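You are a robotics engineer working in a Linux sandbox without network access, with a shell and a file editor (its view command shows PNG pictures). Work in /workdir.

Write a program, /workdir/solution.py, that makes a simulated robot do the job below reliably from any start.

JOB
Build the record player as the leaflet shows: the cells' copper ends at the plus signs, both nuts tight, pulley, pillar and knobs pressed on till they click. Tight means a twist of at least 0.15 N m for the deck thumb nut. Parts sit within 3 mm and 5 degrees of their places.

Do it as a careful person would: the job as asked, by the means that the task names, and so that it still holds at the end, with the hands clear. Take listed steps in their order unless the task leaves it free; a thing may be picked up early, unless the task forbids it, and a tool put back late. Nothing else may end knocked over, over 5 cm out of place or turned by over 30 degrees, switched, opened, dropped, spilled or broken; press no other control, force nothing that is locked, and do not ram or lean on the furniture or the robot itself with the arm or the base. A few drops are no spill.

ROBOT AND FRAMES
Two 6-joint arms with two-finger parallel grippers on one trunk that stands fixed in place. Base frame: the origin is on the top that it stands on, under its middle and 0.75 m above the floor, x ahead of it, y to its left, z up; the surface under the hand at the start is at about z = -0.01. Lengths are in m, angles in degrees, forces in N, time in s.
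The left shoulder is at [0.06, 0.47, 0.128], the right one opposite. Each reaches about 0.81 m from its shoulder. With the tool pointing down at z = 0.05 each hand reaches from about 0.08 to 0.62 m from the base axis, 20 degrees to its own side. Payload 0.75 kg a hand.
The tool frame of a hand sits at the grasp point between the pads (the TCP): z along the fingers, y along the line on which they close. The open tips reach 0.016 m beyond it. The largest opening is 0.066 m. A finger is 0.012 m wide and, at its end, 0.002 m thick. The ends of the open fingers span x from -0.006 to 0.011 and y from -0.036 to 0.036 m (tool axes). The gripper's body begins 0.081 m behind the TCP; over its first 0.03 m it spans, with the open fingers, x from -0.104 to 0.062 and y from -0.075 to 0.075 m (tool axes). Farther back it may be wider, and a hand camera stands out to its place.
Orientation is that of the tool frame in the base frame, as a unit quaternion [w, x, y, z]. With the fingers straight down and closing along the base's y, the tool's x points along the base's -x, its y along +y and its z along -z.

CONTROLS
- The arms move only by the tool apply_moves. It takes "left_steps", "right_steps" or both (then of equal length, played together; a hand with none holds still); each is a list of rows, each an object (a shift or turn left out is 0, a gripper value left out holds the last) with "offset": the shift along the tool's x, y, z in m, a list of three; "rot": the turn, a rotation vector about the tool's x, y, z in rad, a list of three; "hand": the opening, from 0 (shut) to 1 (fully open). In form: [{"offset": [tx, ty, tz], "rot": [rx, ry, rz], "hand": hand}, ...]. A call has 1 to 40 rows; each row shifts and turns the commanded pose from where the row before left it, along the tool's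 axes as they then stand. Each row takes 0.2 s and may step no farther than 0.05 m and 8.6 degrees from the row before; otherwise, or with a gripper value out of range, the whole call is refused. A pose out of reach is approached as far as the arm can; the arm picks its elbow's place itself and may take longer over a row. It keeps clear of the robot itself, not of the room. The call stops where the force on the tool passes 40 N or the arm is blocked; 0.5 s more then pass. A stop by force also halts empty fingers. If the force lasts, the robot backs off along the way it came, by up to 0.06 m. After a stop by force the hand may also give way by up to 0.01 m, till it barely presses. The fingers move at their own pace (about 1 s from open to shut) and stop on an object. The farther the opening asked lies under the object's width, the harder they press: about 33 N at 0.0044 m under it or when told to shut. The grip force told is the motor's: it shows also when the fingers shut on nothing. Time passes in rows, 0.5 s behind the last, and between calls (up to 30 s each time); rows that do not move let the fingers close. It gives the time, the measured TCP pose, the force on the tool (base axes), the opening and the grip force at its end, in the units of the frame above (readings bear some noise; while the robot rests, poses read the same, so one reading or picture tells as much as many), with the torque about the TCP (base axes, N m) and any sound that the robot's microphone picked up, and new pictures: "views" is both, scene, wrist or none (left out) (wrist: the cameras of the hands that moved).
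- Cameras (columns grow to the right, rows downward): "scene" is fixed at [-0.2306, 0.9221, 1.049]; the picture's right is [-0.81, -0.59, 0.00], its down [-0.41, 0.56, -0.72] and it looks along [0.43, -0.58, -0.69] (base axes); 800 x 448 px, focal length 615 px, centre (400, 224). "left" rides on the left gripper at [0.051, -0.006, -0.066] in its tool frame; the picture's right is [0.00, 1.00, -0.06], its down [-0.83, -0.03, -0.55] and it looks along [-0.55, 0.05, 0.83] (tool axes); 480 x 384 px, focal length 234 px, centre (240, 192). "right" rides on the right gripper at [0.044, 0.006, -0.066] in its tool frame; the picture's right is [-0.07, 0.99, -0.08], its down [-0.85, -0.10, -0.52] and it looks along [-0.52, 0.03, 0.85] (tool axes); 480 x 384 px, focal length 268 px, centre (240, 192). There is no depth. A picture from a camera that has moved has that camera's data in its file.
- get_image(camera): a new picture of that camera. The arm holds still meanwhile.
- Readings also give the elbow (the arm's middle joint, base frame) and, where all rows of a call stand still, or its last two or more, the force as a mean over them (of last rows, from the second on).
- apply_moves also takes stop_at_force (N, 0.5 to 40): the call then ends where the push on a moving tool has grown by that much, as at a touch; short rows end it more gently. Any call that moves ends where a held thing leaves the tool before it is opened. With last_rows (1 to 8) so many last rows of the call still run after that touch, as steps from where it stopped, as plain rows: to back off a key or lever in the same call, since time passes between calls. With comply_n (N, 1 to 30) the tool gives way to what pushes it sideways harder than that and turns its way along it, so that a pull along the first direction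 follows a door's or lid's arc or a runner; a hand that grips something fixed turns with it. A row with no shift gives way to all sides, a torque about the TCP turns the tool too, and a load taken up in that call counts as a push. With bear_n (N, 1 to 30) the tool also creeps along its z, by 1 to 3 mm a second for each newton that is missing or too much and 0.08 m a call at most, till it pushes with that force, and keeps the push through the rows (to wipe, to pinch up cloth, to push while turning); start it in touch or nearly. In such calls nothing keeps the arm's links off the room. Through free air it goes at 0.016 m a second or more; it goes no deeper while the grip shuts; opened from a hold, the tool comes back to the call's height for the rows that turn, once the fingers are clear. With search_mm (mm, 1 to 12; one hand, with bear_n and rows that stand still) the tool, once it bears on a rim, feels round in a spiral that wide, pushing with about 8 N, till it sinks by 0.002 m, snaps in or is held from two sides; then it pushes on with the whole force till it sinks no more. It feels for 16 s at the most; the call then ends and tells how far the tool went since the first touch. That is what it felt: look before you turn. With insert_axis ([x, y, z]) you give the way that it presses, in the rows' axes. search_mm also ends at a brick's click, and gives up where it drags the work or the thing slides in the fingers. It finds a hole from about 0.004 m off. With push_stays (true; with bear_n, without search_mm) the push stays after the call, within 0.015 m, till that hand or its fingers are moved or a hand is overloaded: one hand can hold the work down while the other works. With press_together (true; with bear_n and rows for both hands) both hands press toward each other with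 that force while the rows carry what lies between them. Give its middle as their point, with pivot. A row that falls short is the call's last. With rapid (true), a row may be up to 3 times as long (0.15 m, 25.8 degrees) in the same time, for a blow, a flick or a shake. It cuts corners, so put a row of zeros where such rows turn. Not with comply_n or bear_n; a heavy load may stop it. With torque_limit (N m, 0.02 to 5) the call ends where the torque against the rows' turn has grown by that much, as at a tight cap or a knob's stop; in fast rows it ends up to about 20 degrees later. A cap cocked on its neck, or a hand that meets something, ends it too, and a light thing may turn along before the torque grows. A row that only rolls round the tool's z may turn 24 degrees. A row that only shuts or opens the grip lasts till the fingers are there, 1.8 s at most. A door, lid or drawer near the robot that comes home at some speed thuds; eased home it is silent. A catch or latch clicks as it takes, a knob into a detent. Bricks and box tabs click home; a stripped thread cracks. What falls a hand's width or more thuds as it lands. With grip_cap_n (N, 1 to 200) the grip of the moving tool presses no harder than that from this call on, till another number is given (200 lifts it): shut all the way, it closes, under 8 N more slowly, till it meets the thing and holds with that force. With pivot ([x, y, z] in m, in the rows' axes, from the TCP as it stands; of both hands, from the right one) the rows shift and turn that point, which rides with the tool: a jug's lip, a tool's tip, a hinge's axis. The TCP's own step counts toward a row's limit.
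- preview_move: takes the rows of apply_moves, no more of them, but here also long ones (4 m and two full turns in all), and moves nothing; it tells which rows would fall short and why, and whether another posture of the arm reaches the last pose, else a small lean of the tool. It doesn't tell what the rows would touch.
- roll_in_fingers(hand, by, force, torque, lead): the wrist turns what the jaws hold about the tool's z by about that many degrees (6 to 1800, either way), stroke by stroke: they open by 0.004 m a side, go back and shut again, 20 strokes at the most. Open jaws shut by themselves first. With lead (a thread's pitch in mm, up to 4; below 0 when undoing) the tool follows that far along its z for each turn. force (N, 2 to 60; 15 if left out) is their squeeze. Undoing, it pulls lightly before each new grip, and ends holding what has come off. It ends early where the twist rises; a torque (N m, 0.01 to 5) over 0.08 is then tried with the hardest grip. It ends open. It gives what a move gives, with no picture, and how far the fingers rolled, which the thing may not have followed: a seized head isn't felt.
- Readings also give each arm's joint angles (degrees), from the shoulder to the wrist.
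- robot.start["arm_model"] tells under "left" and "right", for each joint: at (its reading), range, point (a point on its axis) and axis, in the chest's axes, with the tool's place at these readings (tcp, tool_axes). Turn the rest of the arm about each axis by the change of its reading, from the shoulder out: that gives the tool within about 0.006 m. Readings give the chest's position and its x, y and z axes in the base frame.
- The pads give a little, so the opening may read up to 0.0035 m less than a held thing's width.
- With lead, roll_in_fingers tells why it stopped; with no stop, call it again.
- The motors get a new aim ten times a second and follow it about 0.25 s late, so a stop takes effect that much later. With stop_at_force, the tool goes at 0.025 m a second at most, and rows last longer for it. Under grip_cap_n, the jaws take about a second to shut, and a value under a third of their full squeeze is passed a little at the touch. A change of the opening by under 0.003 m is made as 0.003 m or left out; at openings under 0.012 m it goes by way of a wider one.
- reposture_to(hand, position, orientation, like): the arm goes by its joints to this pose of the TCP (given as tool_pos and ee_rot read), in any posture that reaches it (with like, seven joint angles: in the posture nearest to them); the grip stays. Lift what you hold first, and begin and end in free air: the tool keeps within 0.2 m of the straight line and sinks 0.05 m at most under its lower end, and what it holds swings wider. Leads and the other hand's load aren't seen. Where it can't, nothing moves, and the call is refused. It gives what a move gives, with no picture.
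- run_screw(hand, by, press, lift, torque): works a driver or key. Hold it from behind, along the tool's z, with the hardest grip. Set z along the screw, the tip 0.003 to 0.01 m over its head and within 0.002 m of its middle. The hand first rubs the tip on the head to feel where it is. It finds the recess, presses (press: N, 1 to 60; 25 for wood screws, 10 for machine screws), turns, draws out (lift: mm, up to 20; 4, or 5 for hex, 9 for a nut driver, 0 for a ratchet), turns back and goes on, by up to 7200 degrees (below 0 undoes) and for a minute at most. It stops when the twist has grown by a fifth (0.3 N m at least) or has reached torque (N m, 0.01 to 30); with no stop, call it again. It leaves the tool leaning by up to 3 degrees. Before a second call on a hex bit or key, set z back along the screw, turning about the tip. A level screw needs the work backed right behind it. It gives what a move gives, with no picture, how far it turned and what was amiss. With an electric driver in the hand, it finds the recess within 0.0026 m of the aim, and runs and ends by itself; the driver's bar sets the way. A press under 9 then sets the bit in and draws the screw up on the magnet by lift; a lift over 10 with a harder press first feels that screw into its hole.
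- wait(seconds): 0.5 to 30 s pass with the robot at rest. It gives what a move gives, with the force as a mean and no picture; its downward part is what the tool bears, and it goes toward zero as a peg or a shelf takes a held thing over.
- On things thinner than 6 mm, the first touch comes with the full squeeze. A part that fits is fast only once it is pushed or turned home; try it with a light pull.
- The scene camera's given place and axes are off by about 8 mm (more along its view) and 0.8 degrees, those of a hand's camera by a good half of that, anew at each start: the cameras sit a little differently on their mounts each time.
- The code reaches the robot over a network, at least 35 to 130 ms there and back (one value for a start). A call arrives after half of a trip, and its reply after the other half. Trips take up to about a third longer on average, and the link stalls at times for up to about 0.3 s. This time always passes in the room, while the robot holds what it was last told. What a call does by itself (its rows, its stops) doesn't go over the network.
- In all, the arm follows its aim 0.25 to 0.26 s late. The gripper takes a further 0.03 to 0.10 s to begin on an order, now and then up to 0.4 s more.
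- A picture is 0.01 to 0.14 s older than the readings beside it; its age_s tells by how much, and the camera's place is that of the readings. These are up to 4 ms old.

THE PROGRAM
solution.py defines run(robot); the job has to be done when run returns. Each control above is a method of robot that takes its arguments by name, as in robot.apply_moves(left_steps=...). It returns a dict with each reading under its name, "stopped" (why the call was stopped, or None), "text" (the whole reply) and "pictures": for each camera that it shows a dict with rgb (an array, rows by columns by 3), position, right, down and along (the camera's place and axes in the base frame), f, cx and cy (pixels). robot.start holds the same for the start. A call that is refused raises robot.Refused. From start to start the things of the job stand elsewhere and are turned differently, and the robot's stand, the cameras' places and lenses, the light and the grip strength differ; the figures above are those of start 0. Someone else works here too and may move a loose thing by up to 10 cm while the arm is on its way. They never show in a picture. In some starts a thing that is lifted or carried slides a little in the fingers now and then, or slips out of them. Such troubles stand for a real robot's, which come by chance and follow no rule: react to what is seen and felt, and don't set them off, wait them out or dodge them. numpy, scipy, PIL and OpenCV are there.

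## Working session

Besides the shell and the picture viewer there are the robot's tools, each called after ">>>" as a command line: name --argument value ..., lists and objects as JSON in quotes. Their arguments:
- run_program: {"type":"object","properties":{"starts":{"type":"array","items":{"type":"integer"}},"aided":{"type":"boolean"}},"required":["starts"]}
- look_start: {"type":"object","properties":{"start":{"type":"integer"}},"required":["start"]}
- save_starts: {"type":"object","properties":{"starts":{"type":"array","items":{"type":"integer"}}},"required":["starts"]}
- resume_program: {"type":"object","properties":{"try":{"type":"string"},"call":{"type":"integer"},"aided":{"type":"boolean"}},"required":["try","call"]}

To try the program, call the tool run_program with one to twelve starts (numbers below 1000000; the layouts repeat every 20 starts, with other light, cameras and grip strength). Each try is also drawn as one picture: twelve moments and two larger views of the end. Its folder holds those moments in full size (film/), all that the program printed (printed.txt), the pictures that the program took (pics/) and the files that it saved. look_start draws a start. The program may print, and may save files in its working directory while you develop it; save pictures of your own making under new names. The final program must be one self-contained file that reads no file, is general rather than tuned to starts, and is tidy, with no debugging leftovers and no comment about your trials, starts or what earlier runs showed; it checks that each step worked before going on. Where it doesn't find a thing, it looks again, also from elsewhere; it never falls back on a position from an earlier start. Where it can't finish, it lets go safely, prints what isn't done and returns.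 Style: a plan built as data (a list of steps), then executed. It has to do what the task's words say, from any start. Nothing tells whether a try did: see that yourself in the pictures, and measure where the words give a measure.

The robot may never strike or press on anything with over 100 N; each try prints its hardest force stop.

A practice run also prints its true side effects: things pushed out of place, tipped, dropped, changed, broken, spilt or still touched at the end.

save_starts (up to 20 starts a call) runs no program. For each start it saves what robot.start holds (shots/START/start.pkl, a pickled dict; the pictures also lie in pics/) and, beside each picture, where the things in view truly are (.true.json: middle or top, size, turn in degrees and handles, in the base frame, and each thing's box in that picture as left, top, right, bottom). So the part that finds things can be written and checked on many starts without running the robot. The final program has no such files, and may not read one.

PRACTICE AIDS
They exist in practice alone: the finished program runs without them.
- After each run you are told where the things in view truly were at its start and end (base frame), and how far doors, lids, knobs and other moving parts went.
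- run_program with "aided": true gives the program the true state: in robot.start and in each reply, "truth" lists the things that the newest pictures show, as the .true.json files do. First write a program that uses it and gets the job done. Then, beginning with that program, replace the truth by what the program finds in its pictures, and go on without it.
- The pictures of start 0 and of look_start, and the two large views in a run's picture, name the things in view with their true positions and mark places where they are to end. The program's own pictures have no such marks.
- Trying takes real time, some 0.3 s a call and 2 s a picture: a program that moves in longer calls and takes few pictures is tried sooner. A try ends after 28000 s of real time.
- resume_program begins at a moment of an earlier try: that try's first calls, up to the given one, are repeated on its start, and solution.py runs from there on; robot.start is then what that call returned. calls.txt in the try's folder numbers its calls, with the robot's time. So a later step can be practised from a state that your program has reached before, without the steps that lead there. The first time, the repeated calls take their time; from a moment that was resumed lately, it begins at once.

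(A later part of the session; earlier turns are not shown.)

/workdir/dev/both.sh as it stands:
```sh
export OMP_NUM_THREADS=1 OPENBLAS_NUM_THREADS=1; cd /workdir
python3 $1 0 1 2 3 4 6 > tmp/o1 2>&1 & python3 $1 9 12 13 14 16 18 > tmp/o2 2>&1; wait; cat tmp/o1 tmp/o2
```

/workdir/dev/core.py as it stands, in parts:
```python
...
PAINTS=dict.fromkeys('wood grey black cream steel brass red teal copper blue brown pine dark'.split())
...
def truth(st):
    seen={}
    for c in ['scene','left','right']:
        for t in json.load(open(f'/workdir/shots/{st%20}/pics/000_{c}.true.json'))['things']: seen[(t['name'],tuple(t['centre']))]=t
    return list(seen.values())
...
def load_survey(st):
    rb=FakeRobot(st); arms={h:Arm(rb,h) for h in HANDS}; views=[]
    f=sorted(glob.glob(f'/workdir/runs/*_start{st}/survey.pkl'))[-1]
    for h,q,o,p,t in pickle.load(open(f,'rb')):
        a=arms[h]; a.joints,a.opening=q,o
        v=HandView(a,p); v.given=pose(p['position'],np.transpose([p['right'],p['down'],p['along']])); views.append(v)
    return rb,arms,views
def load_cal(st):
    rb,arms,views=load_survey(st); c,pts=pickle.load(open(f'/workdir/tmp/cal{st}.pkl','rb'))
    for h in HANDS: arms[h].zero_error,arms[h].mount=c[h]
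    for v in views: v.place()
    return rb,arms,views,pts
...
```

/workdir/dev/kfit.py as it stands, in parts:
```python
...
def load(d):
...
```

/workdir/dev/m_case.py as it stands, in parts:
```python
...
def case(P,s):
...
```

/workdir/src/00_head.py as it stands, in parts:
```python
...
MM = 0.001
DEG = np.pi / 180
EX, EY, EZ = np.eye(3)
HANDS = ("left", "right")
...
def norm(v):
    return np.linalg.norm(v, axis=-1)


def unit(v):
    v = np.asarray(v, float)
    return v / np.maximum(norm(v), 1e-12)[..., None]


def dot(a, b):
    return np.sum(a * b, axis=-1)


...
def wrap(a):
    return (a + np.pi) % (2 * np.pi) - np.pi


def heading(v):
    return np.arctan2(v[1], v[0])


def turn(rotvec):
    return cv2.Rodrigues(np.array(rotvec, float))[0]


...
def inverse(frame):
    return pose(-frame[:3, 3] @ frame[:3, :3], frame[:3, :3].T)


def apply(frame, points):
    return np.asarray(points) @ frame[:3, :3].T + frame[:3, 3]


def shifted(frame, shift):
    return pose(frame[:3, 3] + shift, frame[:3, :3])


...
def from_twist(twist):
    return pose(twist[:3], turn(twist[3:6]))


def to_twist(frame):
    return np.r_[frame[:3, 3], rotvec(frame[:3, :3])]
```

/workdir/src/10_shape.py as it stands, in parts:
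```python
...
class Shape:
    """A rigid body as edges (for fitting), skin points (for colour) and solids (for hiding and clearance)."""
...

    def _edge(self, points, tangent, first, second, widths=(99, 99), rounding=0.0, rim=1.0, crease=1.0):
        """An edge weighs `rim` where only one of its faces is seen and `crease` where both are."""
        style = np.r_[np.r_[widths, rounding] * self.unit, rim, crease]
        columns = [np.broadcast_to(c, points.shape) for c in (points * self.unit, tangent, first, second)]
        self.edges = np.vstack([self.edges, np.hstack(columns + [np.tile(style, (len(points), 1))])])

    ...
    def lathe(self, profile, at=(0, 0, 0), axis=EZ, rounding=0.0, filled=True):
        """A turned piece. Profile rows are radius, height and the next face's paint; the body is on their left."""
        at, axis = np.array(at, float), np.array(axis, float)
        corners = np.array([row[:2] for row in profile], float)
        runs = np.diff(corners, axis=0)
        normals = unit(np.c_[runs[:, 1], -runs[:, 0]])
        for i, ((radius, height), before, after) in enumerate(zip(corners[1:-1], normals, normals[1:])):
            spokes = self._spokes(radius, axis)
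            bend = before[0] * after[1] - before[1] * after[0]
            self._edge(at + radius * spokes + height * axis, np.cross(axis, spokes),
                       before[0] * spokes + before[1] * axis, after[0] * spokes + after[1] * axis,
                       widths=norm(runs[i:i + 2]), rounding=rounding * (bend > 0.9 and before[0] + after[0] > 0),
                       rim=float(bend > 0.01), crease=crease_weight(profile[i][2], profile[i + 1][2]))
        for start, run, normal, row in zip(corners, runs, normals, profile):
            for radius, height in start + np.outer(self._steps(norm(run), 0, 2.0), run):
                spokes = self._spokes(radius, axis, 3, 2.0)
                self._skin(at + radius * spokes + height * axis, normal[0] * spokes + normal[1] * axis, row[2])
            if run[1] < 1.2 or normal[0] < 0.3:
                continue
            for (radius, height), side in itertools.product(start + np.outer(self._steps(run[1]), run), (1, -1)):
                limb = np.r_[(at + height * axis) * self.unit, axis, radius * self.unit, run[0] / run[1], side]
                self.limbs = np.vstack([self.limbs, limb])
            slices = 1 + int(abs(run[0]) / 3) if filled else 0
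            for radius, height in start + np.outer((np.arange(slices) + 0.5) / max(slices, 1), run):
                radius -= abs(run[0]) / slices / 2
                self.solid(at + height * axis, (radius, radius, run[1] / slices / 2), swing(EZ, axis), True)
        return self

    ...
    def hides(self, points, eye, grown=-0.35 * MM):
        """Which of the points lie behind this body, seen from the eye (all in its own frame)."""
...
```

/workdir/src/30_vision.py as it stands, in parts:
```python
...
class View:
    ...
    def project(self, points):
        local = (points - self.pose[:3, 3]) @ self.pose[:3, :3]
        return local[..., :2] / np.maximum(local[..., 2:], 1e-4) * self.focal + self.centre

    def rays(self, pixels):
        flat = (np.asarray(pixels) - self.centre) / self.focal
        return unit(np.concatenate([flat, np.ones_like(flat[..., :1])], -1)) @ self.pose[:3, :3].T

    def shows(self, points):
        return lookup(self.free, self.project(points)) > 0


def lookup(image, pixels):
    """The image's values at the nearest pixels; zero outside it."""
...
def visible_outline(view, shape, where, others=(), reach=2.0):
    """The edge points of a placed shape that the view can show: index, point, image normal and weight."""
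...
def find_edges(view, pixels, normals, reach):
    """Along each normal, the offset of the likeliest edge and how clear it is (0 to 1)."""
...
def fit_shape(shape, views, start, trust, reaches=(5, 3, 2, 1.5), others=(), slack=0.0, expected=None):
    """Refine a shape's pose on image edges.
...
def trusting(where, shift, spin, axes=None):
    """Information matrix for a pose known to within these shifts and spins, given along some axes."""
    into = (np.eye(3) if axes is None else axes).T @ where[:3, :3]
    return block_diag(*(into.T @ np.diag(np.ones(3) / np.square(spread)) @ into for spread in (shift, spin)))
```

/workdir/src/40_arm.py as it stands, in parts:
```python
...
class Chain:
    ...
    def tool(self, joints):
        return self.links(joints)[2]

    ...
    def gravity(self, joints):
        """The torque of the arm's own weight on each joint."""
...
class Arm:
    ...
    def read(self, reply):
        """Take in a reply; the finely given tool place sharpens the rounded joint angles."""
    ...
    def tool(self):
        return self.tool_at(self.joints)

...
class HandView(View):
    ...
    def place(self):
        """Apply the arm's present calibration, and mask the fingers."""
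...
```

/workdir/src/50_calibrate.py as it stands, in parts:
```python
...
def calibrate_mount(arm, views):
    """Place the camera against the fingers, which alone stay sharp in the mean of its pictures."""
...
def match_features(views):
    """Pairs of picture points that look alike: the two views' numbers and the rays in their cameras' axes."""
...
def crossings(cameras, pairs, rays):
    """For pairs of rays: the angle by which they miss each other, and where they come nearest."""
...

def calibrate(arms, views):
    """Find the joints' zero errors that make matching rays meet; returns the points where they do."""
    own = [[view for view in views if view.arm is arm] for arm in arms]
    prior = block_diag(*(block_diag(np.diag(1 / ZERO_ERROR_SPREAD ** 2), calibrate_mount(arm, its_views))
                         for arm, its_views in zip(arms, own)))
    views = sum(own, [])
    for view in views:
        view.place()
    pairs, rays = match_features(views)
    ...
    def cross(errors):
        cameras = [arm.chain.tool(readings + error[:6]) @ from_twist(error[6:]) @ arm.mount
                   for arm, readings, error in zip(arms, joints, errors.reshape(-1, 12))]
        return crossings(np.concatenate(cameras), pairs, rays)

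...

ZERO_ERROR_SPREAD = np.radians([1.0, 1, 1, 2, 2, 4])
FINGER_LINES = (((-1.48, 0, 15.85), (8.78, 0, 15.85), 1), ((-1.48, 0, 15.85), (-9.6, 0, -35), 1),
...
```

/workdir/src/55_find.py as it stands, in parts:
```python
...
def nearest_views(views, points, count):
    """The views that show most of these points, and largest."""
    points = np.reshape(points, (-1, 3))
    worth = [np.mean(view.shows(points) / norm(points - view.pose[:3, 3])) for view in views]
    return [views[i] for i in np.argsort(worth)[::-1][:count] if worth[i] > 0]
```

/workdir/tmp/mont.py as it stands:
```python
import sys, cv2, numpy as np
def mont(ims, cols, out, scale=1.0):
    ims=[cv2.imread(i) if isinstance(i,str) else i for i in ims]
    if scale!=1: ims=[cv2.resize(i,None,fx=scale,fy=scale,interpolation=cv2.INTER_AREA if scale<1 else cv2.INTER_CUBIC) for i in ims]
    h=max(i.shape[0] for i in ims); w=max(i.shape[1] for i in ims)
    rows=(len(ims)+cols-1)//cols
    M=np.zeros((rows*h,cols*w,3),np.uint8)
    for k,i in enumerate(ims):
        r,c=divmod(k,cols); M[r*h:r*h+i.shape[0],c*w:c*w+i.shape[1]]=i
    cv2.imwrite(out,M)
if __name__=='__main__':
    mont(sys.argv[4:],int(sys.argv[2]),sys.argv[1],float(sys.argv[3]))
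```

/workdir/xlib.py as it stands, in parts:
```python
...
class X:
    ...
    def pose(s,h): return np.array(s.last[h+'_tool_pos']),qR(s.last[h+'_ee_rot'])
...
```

```bash
cd /workdir && python3 - <<'EOF'
s=open('src/50_calibrate.py').read()
i=s.index('def calibrate(arms'); j=s.index('ZERO_ERROR_SPREAD = ')
s=s[:i]+'''def edge_sightings(views, things, reach):
    """The things' edges as found in the views: view, thing, point on it, normal of the plane of sight, weight."""
    rows = []
    for number, view in enumerate(views):
        for index, thing in enumerate(things):
            others = [(other.shape, other.pose) for other in things if other is not thing]
            _, points, normals, weight = visible_outline(view, thing.shape, thing.pose, others, reach)
            if len(points) < 4:
                continue
            pixels = view.project(apply(thing.pose, points))
            offset, clear = find_edges(view, pixels, normals, reach)
            pixels += offset[:, None] * normals
            planes = unit(np.cross(view.rays(pixels), view.rays(pixels + normals[:, ::-1] * (1, -1))))
            rows.append((np.full(len(points), number), np.full(len(points), index), points,
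                         planes @ view.pose[:3, :3], weight * clear * 60 / (30 + weight.sum())))
    return [np.concatenate(column) for column in zip(*rows)]


class Calibration:
    """Finds the joints' zero errors and the cameras' mounts at which all pictures agree."""

    def __init__(self, arms, views):
        self.arms = arms
        self.views = [view for arm in arms for view in views if view.arm is arm]
        self.readings = [np.array([view.joints for view in views if view.arm is arm]) for arm in arms]
        self.prior = block_diag(*(block_diag(np.diag(1 / ZERO_ERROR_SPREAD ** 2),
                                             calibrate_mount(arm, [view for view in views if view.arm is arm]))
                                  for arm in arms))
        self.mounts = [arm.mount for arm in arms]
        self.adopt(np.zeros(24))
        self.pairs, self.rays = match_features(self.views)

    def adopt(self, errors):
        self.errors = errors
        for arm, mount, error in zip(self.arms, self.mounts, errors.reshape(2, 12)):
            arm.zero_error, arm.mount = error[:6], from_twist(error[6:]) @ mount
        for view in self.views:
            view.place()

    def cameras(self, errors):
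        return np.concatenate([arm.chain.tool(readings + error[:6]) @ from_twist(error[6:]) @ mount for
                               arm, readings, mount, error in zip(self.arms, self.readings, self.mounts,
                                                                  errors[:24].reshape(2, 12))])

    @staticmethod
    def solve(misses, weights, values, prior, widths):
        """Robust least squares; misses beyond each of the widths in turn count less and less."""
        for width in widths:
            miss = misses(values)
            slopes = np.transpose([(misses(values + 1e-6 * step) - miss) / 1e-6 for step in np.eye(len(values))])
            share = 0.2 * weights / (width ** 2 * (1 + (miss / width) ** 2) ** 1.5)
            values = values - np.linalg.solve(slopes.T @ (slopes * share[:, None]) + prior,
                                              slopes.T @ (share * miss) + prior @ values)
        return values

    def on_features(self):
        self.adopt(self.solve(lambda errors: crossings(self.cameras(errors), self.pairs, self.rays)[0], 1.0,
                              self.errors, self.prior, np.r_[np.geomspace(4, 0.15, 14), 0.15, 0.15] * DEG))

    def on_things(self, things, reach):
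        """Refine on the edges of level things, whose poses follow; returns by what share they look too small."""
        number, index, points, planes, weights = edge_sightings(self.views, things, reach)
        level = [pose(thing.pose[:3, 3], turn(heading(thing.pose[:3, 0]) * EZ)) for thing in things]

        def placed(values):
            return np.array([where @ from_twist(twist) for where, twist in zip(level, values[24:-1].reshape(-1, 6))])

        def misses(values):
            cameras, frames = self.cameras(values), placed(values)[index]
            sight = np.einsum("nij,nj->ni", frames[:, :3, :3], points * (1 + values[-1])) + frames[:, :3, 3]
            off_plane = np.einsum("ni,nij,nj->n", unit(sight - cameras[number, :3, 3]), cameras[number, :3, :3], planes)
            return np.r_[crossings(cameras, self.pairs, self.rays)[0], off_plane]

        values = np.r_[self.errors, np.ravel([to_twist(inverse(a) @ b.pose) for a, b in zip(level, things)]), 0]
        upright = trusting(np.eye(4), 0.1, (0.03 * DEG, 0.03 * DEG, 1))
        values = self.solve(misses, np.r_[np.full(len(self.pairs), 0.5), weights], values,
                            block_diag(self.prior, *[upright] * len(things), 100), np.array([0.1, 0.06]) * reach * DEG)
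        self.adopt(values[:24])
        for thing, where in zip(things, placed(values)):
            thing.pose = where
        return values[-1]

    def points(self):
        """Where matching rays meet."""
        miss, points = crossings(self.cameras(self.errors), self.pairs, self.rays)
        return points[(abs(miss) < 0.4 * DEG) & np.isfinite(points[:, 0])]


'''+s[j:]
open('src/50_calibrate.py','w').write(s)
EOF
cat >> src/55_find.py <<'EOF'


@dataclass(eq=False)
class Thing:
    kind: Kind
    shape: Shape
    pose: np.ndarray

    @property
    def middle(self):
        return apply(self.pose, self.shape.middle)
EOF
cat > dev/t_cal2.py <<'EOF'
exec(open('/workdir/dev/core.py').read())
for st in map(int,sys.argv[1:]):
    rb,arms,views=load_survey(st); T=truth(st); t0=time.time(); out=pickle.load(open(f'/workdir/tmp/big{st}.pkl','rb'))
    c=[t for t in T if t['name']=='record player case'][0]; s0=c['size'][0]/.28; s=out['s']
    C=Calibration(list(arms.values()),views); C.on_features()
    th=[Thing(k,k.build(Shape(s)),out[k.name]) for k in(CASE,DECK,BOARD)]
    for r in (5,3,2,2):
        s*=1+C.on_things(th,r)
        for t in th: t.shape=t.kind.build(Shape(s))
    R=[]
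    for t in th:
        V=nearest_views(views,apply(t.pose,t.shape.edges[::10,:3]),8)
        each=np.array([to_twist(inverse(t.pose)@fit_shape(t.shape,[v],t.pose,trusting(t.pose,.003,.003),(3,2,1.5)).pose)[:3]*1000 for v in V]); R.append(np.sqrt((each**2).mean()))
    miss=crossings(C.cameras(C.errors),C.pairs,C.rays)[0]
    print(st,'%.0fs'%(time.time()-t0),'s %.3f/%.3f'%(s,s0),'rms',np.array(R),'epi %.3f'%(np.median(abs(miss))/DEG),'z',np.array([(t.pose[2,3]-th[0].pose[2,3])*1000/s for t in th[1:]]),(th[0].pose[:3,3]-np.r_[c['centre'][:2],c['foot_top_z'][0]])*1000,np.degrees([a.zero_error for a in arms.values()]).round(1).ravel())
    pickle.dump(({h:(arms[h].zero_error,arms[h].mount) for h in HANDS},(C.points(),s,[t.pose for t in th])),open(f'/workdir/tmp/cal{st}.pkl','wb'))
EOF
bash dev/both.sh dev/t_cal2.py
```

```text
0 7s s 0.965/0.971 rms [0.72 0.6  1.05] epi 0.566 z [13.39  0.35] [-0.15  6.47  5.65] [ 1.7 -0.6  0.2 -2.3  1.7 -4.7  0.2 -0.2 -0.6  2.2 -1.2 -1.2]
1 6s s 0.952/0.954 rms [0.52 0.35 0.8 ] epi 0.138 z [12.81 -0.41] [ 4.72 -2.56  1.36] [-0.   0.  -0.5 -1.  -1.8 -0.1 -0.  -0.1  0.3 -1.2 -1.1 -0.1]
2 7s s 0.981/0.986 rms [0.68 0.74 1.44] epi 0.260 z [13.67  1.12] [ 4.59 -3.25 -0.03] [ 1.3  0.2 -0.4 -4.3 -1.1  1.1  0.4  0.6 -0.5 -1.6 -0.7 -1.8]
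3 7s s 0.956/0.957 rms [0.45 0.92 0.74] epi 0.323 z [13.9   0.08] [ 2.03 -1.07 -1.34] [ 0.5  0.1 -0.4 -1.7 -0.2 -1.8 -0.4  0.3 -0.1  0.3  0.1  1.8]
4 7s s 0.945/0.946 rms [0.42 0.27 0.93] epi 1.093 z [12.45 -0.25] [ 2.5  -0.8   2.12] [-0.4 -0.2 -0.   0.5 -1.6  3.7 -1.6 -0.3 -0.2  3.4  0.9  1. ]
6 6s s 0.941/0.943 rms [0.77 0.92 1.28] epi 1.219 z [13.91  0.24] [-1.49 -3.71 -3.18] [-1.3  0.6 -0.3  2.1 -1.  -1.1 -0.8  0.2  0.5  0.4  1.2 -0.3]
9 7s s 0.950/0.950 rms [1.08 0.72 1.01] epi 0.224 z [12.88 -0.62] [5.76 4.37 1.77] [ 0.5  0.2  0.1  0.6 -0.2 -0.   0.3  0.  -0.1  1.2 -3.3 -0.3]
12 8s s 0.942/0.939 rms [0.55 0.44 1.25] epi 0.308 z [12.58 -0.66] [-2.42 -5.17 -1.87] [-1.1  0.4 -0.3  1.2 -0.5  0.8  0.6  0.1  0.5 -3.3  1.2  2.9]
13 6s s 0.982/0.982 rms [0.92 0.34 0.6 ] epi 1.658 z [12.7  -0.22] [-5.31 -0.08  1.9 ] [-0.8  0.1 -0.1  1.9  0.9  4.8 -0.2  0.   0.4  0.3  1.   3.6]
14 7s s 0.992/0.989 rms [0.82 0.57 0.81] epi 1.322 z [11.29 -0.48] [-3.59 -1.89  0.26] [-2.5  0.4 -0.2  5.4 -0.8  3.4 -0.4 -0.3  0.5 -1.1  2.4  1.9]
16 7s s 0.978/0.979 rms [0.43 0.77 0.67] epi 0.235 z [12.31 -0.34] [ 2.21  1.27 -0.11] [-0.2  0.4 -0.4  0.9 -0.2  0.1 -1.3  0.2 -0.2  4.1 -0.5  1.3]
18 7s s 0.985/0.986 rms [0.85 0.8  1.42] epi 0.396 z [11.74 -1.11] [-4.1   1.9   3.31] [-0.9 -0.1 -0.1  2.7  0.9  2.2  0.1 -0.1  0.5  0.6 -0.4  2.3]
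```

```bash
cd /workdir && cat > dev/t_terms.py <<'EOF'
exec(open('/workdir/dev/core.py').read())
for st in map(int,sys.argv[1:4]):
    rb,arms,views,(pts,s,P)=load_cal(st)
    th=[Thing(k,k.build(Shape(s)),p) for k,p in zip((CASE,DECK,BOARD),P)][:2]
    num,idx,p,pl,w=edge_sightings(views,th,3)
    Q=np.array([v.joints for v in views]); G=np.array([v.arm.chain.gravity(v.joints) for v in views]); D=np.sign(np.diff(Q,axis=0,prepend=Q[:1]))
    for i,v in enumerate(views): G[i,5]=np.cross(v.tool[:3,0],EZ)@v.tool[:3,2]
    terms=['off','cam','flex','sgn','dir','base','gain','sin','cos']
    def f(x):
        X=x[:12*len(terms)].reshape(-1,2,6); C=[]
        for k,a in enumerate(arms.values()):
            i=slice(18*k,18*k+18); e=X[:,k]
            C.append(from_twist(e[5])@a.chain.tool(Q[i]+a.zero_error+e[0]+e[2]*G[i]+e[3]*np.tanh(G[i]/.03)+e[4]*D[i]+e[6]*Q[i]+e[7]*np.sin(2*Q[i])+e[8]*np.cos(2*Q[i]))@from_twist(e[1])@a.mount)
        C=np.concatenate(C); y=x[12*len(terms):].reshape(-1,7); F=np.array([t.pose@from_twist(u) for t,u in zip(th,y)])[idx]
        sight=np.einsum("nij,nj->ni",F[:,:3,:3],p*(1+y[idx,6:]))+F[:,:3,3]
        return np.einsum("ni,nij,nj->n",unit(sight-C[num,:3,3]),C[num,:3,:3],pl)
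    n=12*len(terms)+14; r0=f(np.zeros(n)); J=np.array([(f(e*1e-6)-r0)/1e-6 for e in np.eye(n)]).T; o=[]
    for use in [[]]+[[t] for t in terms[2:7]]+[['sin','cos'],terms[2:]]:
        c=np.r_[np.concatenate([np.arange(12)+12*terms.index(t) for t in ['off','cam']+use]),np.arange(n-14,n)]; A=J[:,c]; r=r0
        for it in range(10):
            W=w/(1+(r/.002)**2)**1.5/.002**2; x=np.linalg.solve(A.T@(A*W[:,None])+np.eye(len(c))/.01**2,-A.T@(W*r0)); r=r0+A@x
        o.append('%s %.3f'%('+'.join(use)[:8],np.median(abs(r[w>.05]))/DEG))
        if use in(['sgn'],['flex'],['gain']): print('   ',use,np.degrees(x[24:36]))
    print(st,*o)
EOF
bash dev/both.sh dev/t_terms.py
```

```text
    ['flex'] [ 0.    0.03  0.09 -0.26 -0.55 -0.08  0.    0.03  0.13  0.19 -0.22 -0.17]
    ['sgn'] [ 0.    0.07  0.25 -0.01 -0.02 -0.01  0.    0.04 -0.05  0.13  0.05 -0.04]
    ['gain'] [-0.05 -0.07 -0.15  0.02 -0.02  0.03  0.25 -0.4  -0.4  -0.14 -0.07  0.13]
0  0.064 flex 0.063 sgn 0.062 dir 0.061 base 0.056 gain 0.061 sin+cos 0.056 flex+sgn 0.048
    ['flex'] [ 0.   -0.01 -0.05  0.1  -0.11 -0.68  0.   -0.01 -0.16 -0.35 -0.31 -0.06]
    ['sgn'] [ 0.   -0.05  0.06  0.03  0.   -0.06  0.   -0.02 -0.02 -0.02 -0.04 -0.02]
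    ['gain'] [ 0.   -0.06 -0.01 -0.08  0.04 -0.03 -0.06 -0.05  0.07  0.16  0.18 -0.02]
1  0.050 flex 0.048 sgn 0.048 dir 0.048 base 0.050 gain 0.047 sin+cos 0.047 flex+sgn 0.043
    ['flex'] [ 0.    0.   -0.08 -0.28  0.02  0.03  0.   -0.01  0.22  0.14 -0.28  0.33]
    ['sgn'] [ 0.    0.17  0.16 -0.01  0.02 -0.    0.   -0.    0.04  0.06  0.04  0.06]
    ['gain'] [-0.01 -0.12 -0.06  0.24 -0.03  0.    0.15 -0.32 -0.26 -0.23  0.02  0.02]
2  0.068 flex 0.068 sgn 0.069 dir 0.067 base 0.064 gain 0.066 sin+cos 0.062 flex+sgn 0.055
    ['flex'] [ 0.   -0.   -0.14  0.05  0.06  0.03  0.    0.    0.21 -0.11 -0.3  -0.33]
    ['sgn'] [ 0.   -0.06 -0.21  0.   -0.    0.01  0.   -0.01  0.11  0.01  0.02 -0.03]
    ['gain'] [ 0.01  0.01  0.01  0.14  0.07 -0.01 -0.1  -0.05 -0.02  0.23  0.12 -0.04]
9  0.050 flex 0.049 sgn 0.049 dir 0.048 base 0.048 gain 0.048 sin+cos 0.045 flex+sgn 0.041
    ['flex'] [ 0.   -0.04 -0.11  0.31  0.71  0.02  0.   -0.02 -0.07 -0.31  0.33 -0.27]
    ['sgn'] [ 0.   -0.02  0.03 -0.    0.03 -0.02  0.   -0.01 -0.06 -0.07  0.01 -0.04]
    ['gain'] [ 0.02 -0.    0.16 -0.01 -0.06  0.01 -0.06  0.03  0.15  0.43  0.05 -0.  ]
12  0.065 flex 0.060 sgn 0.064 dir 0.064 base 0.059 gain 0.060 sin+cos 0.060 flex+sgn 0.054
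    ['flex'] [ 0.    0.    0.04  0.23  0.13  0.28  0.   -0.01 -0.01  0.1   0.04  0.16]
    ['sgn'] [0.   0.04 0.16 0.02 0.03 0.05 0.   0.01 0.13 0.01 0.   0.05]
    ['gain'] [ 0.07  0.14  0.06 -0.06 -0.05 -0.01 -0.   -0.02  0.    0.07 -0.01 -0.01]
13  0.051 flex 0.050 sgn 0.049 dir 0.050 base 0.049 gain 0.050 sin+cos 0.047 flex+sgn 0.044
```

```bash
cd /workdir && cat >> dev/core.py <<'EOF'
NAMES={'record player case':CASE,'deck plate':DECK,'turntable motor':MOTOR,'small loudspeaker':SPEAKER,'baby cell':CELL,'idler wheel':IDLER,'turntable platter':PLATTER,'tone arm':TONE_ARM,'counterweight':WEIGHT,'deck thumb nut':NUT,'motor pulley':PULLEY,'tone arm pillar':PILLAR,'push-on control cap':KNOB}
def truth_map(T,case):
    c=[t for t in T if t['name']=='record player case'][0]
    return case@inverse(pose(np.r_[c['centre'][:2],c['foot_top_z'][0]],turn(EZ*c['yaw']*DEG)))
EOF
python3 - <<'EOF'
s=open('src/10_shape.py').read()
s=s.replace('''    def _edge(self''','''    @property
    def middle(self):
        return (self.skin[:, :3].min(0) + self.skin[:, :3].max(0)) / 2

    def _edge(self''',1)
s=s.replace("widths=norm(runs[i:i + 2]), rounding","widths=norm(runs[i:i + 2]) * (1 if bend else 3),\n                       rounding")
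open('src/10_shape.py','w').write(s)
EOF
cat > dev/t_col.py <<'EOF'
exec(open('/workdir/dev/core.py').read())
import collections
out=[]; fits=[]
for st in map(int,sys.argv[1:]):
    rb,arms,views,(pts,s,P)=load_cal(st); T=truth(st); M=truth_map(T,P[0])
    def cols(v,pts): return lookup(v.rgb,v.project(pts))[v.shows(pts)].astype(float)
    bp=apply(P[2],BOARD.build(Shape(s)).skin[:,:3]); bp=bp[bp[:,2]>P[2][2,3]-.001]
    bp=bp[(abs(apply(inverse(P[0]),bp))[:,:2]>(.16,.12)).any(1)&(abs(apply(inverse(P[1]),bp))[:,:2]>(.15,.11)).any(1)]
    ref={h:np.median(np.vstack([cols(v,bp) for v in views if v.arm.name==h]),0) for h in HANDS}
    tp=np.array([(x,y,P[2][2,3]-.012) for x in np.arange(.05,.12,.01) for y in np.arange(-.3,.3,.02)])
    for v in views:
        c=cols(v,tp)
        if len(c)>20: out.append((st,'table','table',np.median(c,0),ref[v.arm.name]))
        c=cols(v,bp)
        if len(c)>20: out.append((st,'board','board',np.median(c,0),ref[v.arm.name]))
    print(st,ref)
    for t in T:
        k=NAMES.get(t['name'])
        if k is None or (t['tilt']>3): continue
        sh=k.build(Shape(s)); R=turn(EZ*t['yaw']*DEG)@(turn(EY*np.pi/2) if k is CELL else turn(EX*np.pi/2) if k is WEIGHT else np.eye(3))
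        G=M@pose(t['centre'],R)@pose(-sh.middle); V=nearest_views(views,apply(G,sh.edges[::7,:3]),5)
        f=max((fit_shape(sh,V,shifted(G,(a*MM,b*MM,0)),trusting(G,(.01,.01,.002),(.01,.01,.1)),(4,3,2),slack=.0007) for a in(-3,3) for b in(-3,3)),key=lambda f:f.support)
        fits.append((st,k.name,f.pose,f.support))
        for v in V:
            eye=apply(inverse(f.pose),v.pose[:3,3]); S=sh.skin[(dot(unit(eye-sh.skin[:,:3]),sh.skin[:,3:6])>.4)]; S=S[~sh.hides(S[:,:3],eye)]
            for p in set(S[:,6]):
                c=cols(v,apply(f.pose,S[S[:,6]==p,:3]))
                if len(c)>3: out.append((st,k.name,list(PAINTS)[int(p)],np.median(c,0),ref[v.arm.name]))
pickle.dump((out,fits),open(f'/workdir/tmp/col{sys.argv[1]}.pkl','wb'))
EOF
bash dev/both.sh dev/t_col.py; python3 - <<'EOF'
import pickle,numpy as np,collections
np.set_printoptions(precision=2,suppress=True,linewidth=200)
A=[pickle.load(open(f'/workdir/tmp/col{i}.pkl','rb')) for i in(0,9)]
D=collections.defaultdict(list)
for st,k,p,c,r in A[0][0]+A[1][0]:
    l=np.log(c/r+.06); D[p,k].append([l[0]-l[1],l[2]-l[1],l.mean()])
for k in sorted(D): v=np.array(D[k]); print(k,len(v),np.median(v,0),'5%',np.percentile(v,3,0),'95%',np.percentile(v,97,0))
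S=collections.defaultdict(list)
for st,k,P,s in A[0][1]+A[1][1]: S[k].append(s)
print({k:np.percentile(v,[0,50]).round(2).tolist() for k,v in S.items()})
EOF
```

```text
0 {'left': array([ 96., 100.,  96.]), 'right': array([129., 138., 131.])}
1 {'left': array([111., 104.,  97.]), 'right': array([104., 113., 109.])}
2 {'left': array([102., 106.,  91.]), 'right': array([108., 103., 100.])}
3 {'left': array([105., 106.,  99.]), 'right': array([121., 122., 135.])}
4 {'left': array([ 99., 102.,  91.]), 'right': array([86., 92., 87.])}
6 {'left': array([109., 102.,  92.]), 'right': array([111., 102.,  99.])}
9 {'left': array([137., 128., 121.]), 'right': array([148., 145., 149.])}
12 {'left': array([111., 107., 102.]), 'right': array([118., 125., 111.])}
13 {'left': array([134. , 127.5, 126. ]), 'right': array([106., 100., 101.])}
14 {'left': array([108.,  96.,  87.]), 'right': array([96. , 84. , 77.5])}
16 {'left': array([105., 112., 111.]), 'right': array([104., 112., 108.])}
18 {'left': array([99., 99., 95.]), 'right': array([120., 116., 109.])}
('black', 'case') 60 [ 0.05 -0.03 -0.96] 5% [ 0.01 -0.1  -1.56] 95% [ 0.1   0.   -0.49]
('black', 'deck') 53 [ 0.06 -0.12 -0.78] 5% [ 0.01 -0.29 -1.32] 95% [ 0.13 -0.01 -0.3 ]
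('blue', 'motor') 35 [-0.07  0.23 -0.83] 5% [-0.2  -0.01 -1.23] 95% [ 0.01  0.41 -0.44]
('board', 'board') 335 [0.   0.   0.06] 5% [-0.02 -0.07 -0.4 ] 95% [0.09 0.02 0.19]
('brass', 'counterweight') 35 [ 0.29 -0.79 -0.32] 5% [ 0.21 -1.13 -0.7 ] 95% [ 0.44 -0.45 -0.07]
('brass', 'nut') 115 [ 0.24 -0.77 -0.23] 5% [-0.03 -1.22 -0.64] 95% [0.32 0.03 0.85]
('brass', 'pulley') 55 [ 0.14 -0.48 -0.01] 5% [-0.01 -1.07 -0.72] 95% [ 0.28 -0.    0.78]
('brown', 'knob') 108 [ 0.27 -0.16 -0.49] 5% [ 0.11 -0.35 -1.  ] 95% [ 0.4  -0.05  0.15]
('copper', 'cell') 40 [ 0.6  -0.6  -0.56] 5% [ 0.34 -1.02 -0.9 ] 95% [ 0.7  -0.37 -0.19]
('cream', 'deck') 60 [ 0.07 -0.15  0.59] 5% [-0.02 -0.2   0.34] 95% [ 0.09 -0.11  0.71]
('dark', 'pillar') 45 [ 0.03 -0.02 -0.57] 5% [-0.   -0.08 -1.22] 95% [ 0.07  0.01 -0.09]
('dark', 'platter') 60 [ 0.02 -0.02 -0.58] 5% [-0.01 -0.07 -1.04] 95% [ 0.05 -0.01 -0.42]
('dark', 'speaker') 51 [ 0.04 -0.06 -0.48] 5% [ 0.03 -0.12 -1.07] 95% [ 0.09 -0.03 -0.34]
('pine', 'case') 59 [ 0.29 -0.47 -0.53] 5% [ 0.21 -0.6  -0.96] 95% [ 0.36 -0.34  0.13]
('red', 'case') 60 [ 1.03 -0.12 -0.31] 5% [ 0.43 -0.46 -0.89] 95% [ 1.28  0.05 -0.11]
('red', 'idler') 60 [ 0.61 -0.08 -0.37] 5% [ 0.39 -0.24 -0.91] 95% [ 0.8   0.03 -0.05]
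('red', 'tone arm') 50 [ 0.88 -0.03 -0.29] 5% [ 0.4  -0.28 -0.84] 95% [1.14 0.12 0.29]
('steel', 'case') 18 [ 0.08 -0.1   0.23] 5% [ 0.01 -0.26 -0.03] 95% [ 0.18 -0.02  0.57]
('steel', 'deck') 60 [ 0.07 -0.14  0.12] 5% [ 0.03 -0.28 -0.14] 95% [ 0.12 -0.04  0.65]
('steel', 'idler') 60 [ 0.05 -0.06  0.39] 5% [-0.04 -0.12 -0.22] 95% [0.12 0.05 0.9 ]
('steel', 'motor') 60 [ 0.03 -0.04  0.31] 5% [-0.03 -0.09 -0.19] 95% [0.06 0.04 0.87]
('steel', 'pillar') 23 [ 0.03 -0.05 -0.26] 5% [ 0.01 -0.14 -0.68] 95% [ 0.09 -0.01  0.2 ]
('steel', 'platter') 60 [ 0.04 -0.05 -0.13] 5% [ 0.   -0.11 -0.42] 95% [ 0.07 -0.01  0.71]
('steel', 'speaker') 51 [ 0.05 -0.05  0.4 ] 5% [-0.07 -0.17 -0.4 ] 95% [0.11 0.06 0.97]
('steel', 'tone arm') 50 [ 0.06 -0.07  0.08] 5% [ 0.01 -0.11 -0.14] 95% [ 0.11 -0.    0.6 ]
('table', 'table') 167 [ 0.2  -0.26  0.16] 5% [-0.01 -0.52  0.03] 95% [ 0.35 -0.03  0.33]
('teal', 'cell') 40 [-0.54 -0.02 -0.17] 5% [-0.63 -0.07 -0.62] 95% [-0.41  0.04 -0.01]
('wood', 'case') 60 [ 0.43 -0.42  0.03] 5% [ 0.37 -0.58 -0.09] 95% [ 0.51 -0.31  0.16]
{'case': [0.63, 0.68], 'motor': [0.38, 0.45], 'speaker': [0.57, 0.73], 'deck': [0.74, 0.77], 'idler': [0.34, 0.83], 'platter': [0.52, 0.61], 'nut': [0.4, 0.62], 'pulley': [0.28, 0.39], 'knob': [0.39, 0.55], 'cell': [0.63, 0.8], 'tone arm': [0.37, 0.43], 'counterweight': [0.6, 0.65], 'pillar': [0.44, 0.61]}
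```

```bash
cd /workdir && python3 - <<'EOF'
exec(open('/workdir/dev/core.py').read())
rng=np.random.default_rng(0)
for st in (0,1,2,3,4,6,9,12,13,14,16,18):
    c,(pts,s,P)=pickle.load(open(f'/workdir/tmp/cal{st}.pkl','rb'))
    p=pts[(pts[:,2]>P[0][2,3]+.07)&(pts[:,2]<.5)&(norm(pts[:,:2]-P[0][:2,3])<.5)&(pts[:,0]>.2)]
    tri=p[rng.integers(len(p),size=(400,3))]; n=unit(np.cross(tri[:,1]-tri[:,0],tri[:,2]-tri[:,0])); inl=(abs(p@n.T-dot(n,tri[:,0]))<.004)&(norm(n)>.5); q=p[inl[:,inl.sum(0).argmax()]]
    n=np.linalg.svd(q-q.mean(0),full_matrices=False)[2][2]; n*=np.sign(n[2]); a=unit(np.cross(EZ,n))
    studs=apply(P[0],np.array([(*S,55) for S in STUDS])*s*MM); far=studs[studs[:,0].argmax()]
    print(st,len(p),len(q),'lean %.1f'%(np.arcsin(n[2])/DEG),'yaw-board %.1f'%(wrap(2*(heading(a)-heading(P[2][:3,0])))/2/DEG),'board dist %.3f'%((P[2][:3,3]-q.mean(0))@n),'along',np.percentile((q-P[2][:3,3])@a,[1,99]),'z',np.percentile(q[:,2],[99]),'far stud dist %.3f'%((far-q.mean(0))@n),'along %.2f'%((far-P[2][:3,3])@a),'r',np.array([[norm(S[:2]-(.06,y)) for y in(.47,-.47)] for S in studs]).ravel())
EOF
```

```text
0 1133 1061 lean 29.7 yaw-board 0.1 board dist 0.173 along [-0.18  0.19] z [0.19] far stud dist 0.085 along -0.13 r [0.59 0.53 0.53 0.81]
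1 1000 960 lean 30.1 yaw-board -0.7 board dist 0.171 along [-0.16  0.21] z [0.22] far stud dist 0.092 along -0.12 r [0.61 0.42 0.55 0.69]
2 1519 1433 lean 30.6 yaw-board -0.4 board dist 0.173 along [-0.19  0.17] z [0.2] far stud dist 0.072 along -0.12 r [0.67 0.45 0.57 0.74]
3 1204 1146 lean 30.0 yaw-board 0.1 board dist 0.174 along [-0.16  0.21] z [0.21] far stud dist 0.091 along -0.13 r [0.63 0.46 0.5  0.74]
4 1243 1193 lean 29.8 yaw-board -0.4 board dist 0.175 along [-0.14  0.21] z [0.2] far stud dist 0.072 along -0.09 r [0.64 0.46 0.58 0.74]
6 1039 975 lean 30.4 yaw-board 0.7 board dist 0.171 along [-0.18  0.18] z [0.2] far stud dist 0.081 along -0.11 r [0.7  0.44 0.57 0.7 ]
9 1078 926 lean 30.0 yaw-board -0.0 board dist 0.166 along [-0.14  0.24] z [0.25] far stud dist 0.072 along -0.10 r [0.61 0.42 0.57 0.7 ]
12 1412 1382 lean 30.4 yaw-board 0.5 board dist 0.167 along [-0.15  0.2 ] z [0.2] far stud dist 0.079 along -0.11 r [0.64 0.45 0.57 0.72]
13 1002 976 lean 30.0 yaw-board -0.0 board dist 0.174 along [-0.18  0.18] z [0.18] far stud dist 0.082 along -0.12 r [0.68 0.43 0.53 0.71]
14 1235 1206 lean 29.9 yaw-board -0.4 board dist 0.173 along [-0.19  0.18] z [0.2] far stud dist 0.081 along -0.12 r [0.55 0.44 0.5  0.71]
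16 1471 1425 lean 30.1 yaw-board -0.1 board dist 0.173 along [-0.18  0.18] z [0.2] far stud dist 0.063 along -0.09 r [0.61 0.45 0.59 0.73]
18 1385 1284 lean 30.0 yaw-board -0.0 board dist 0.171 along [-0.17  0.19] z [0.22] far stud dist 0.078 along -0.11 r [0.57 0.74 0.71 0.47]
```

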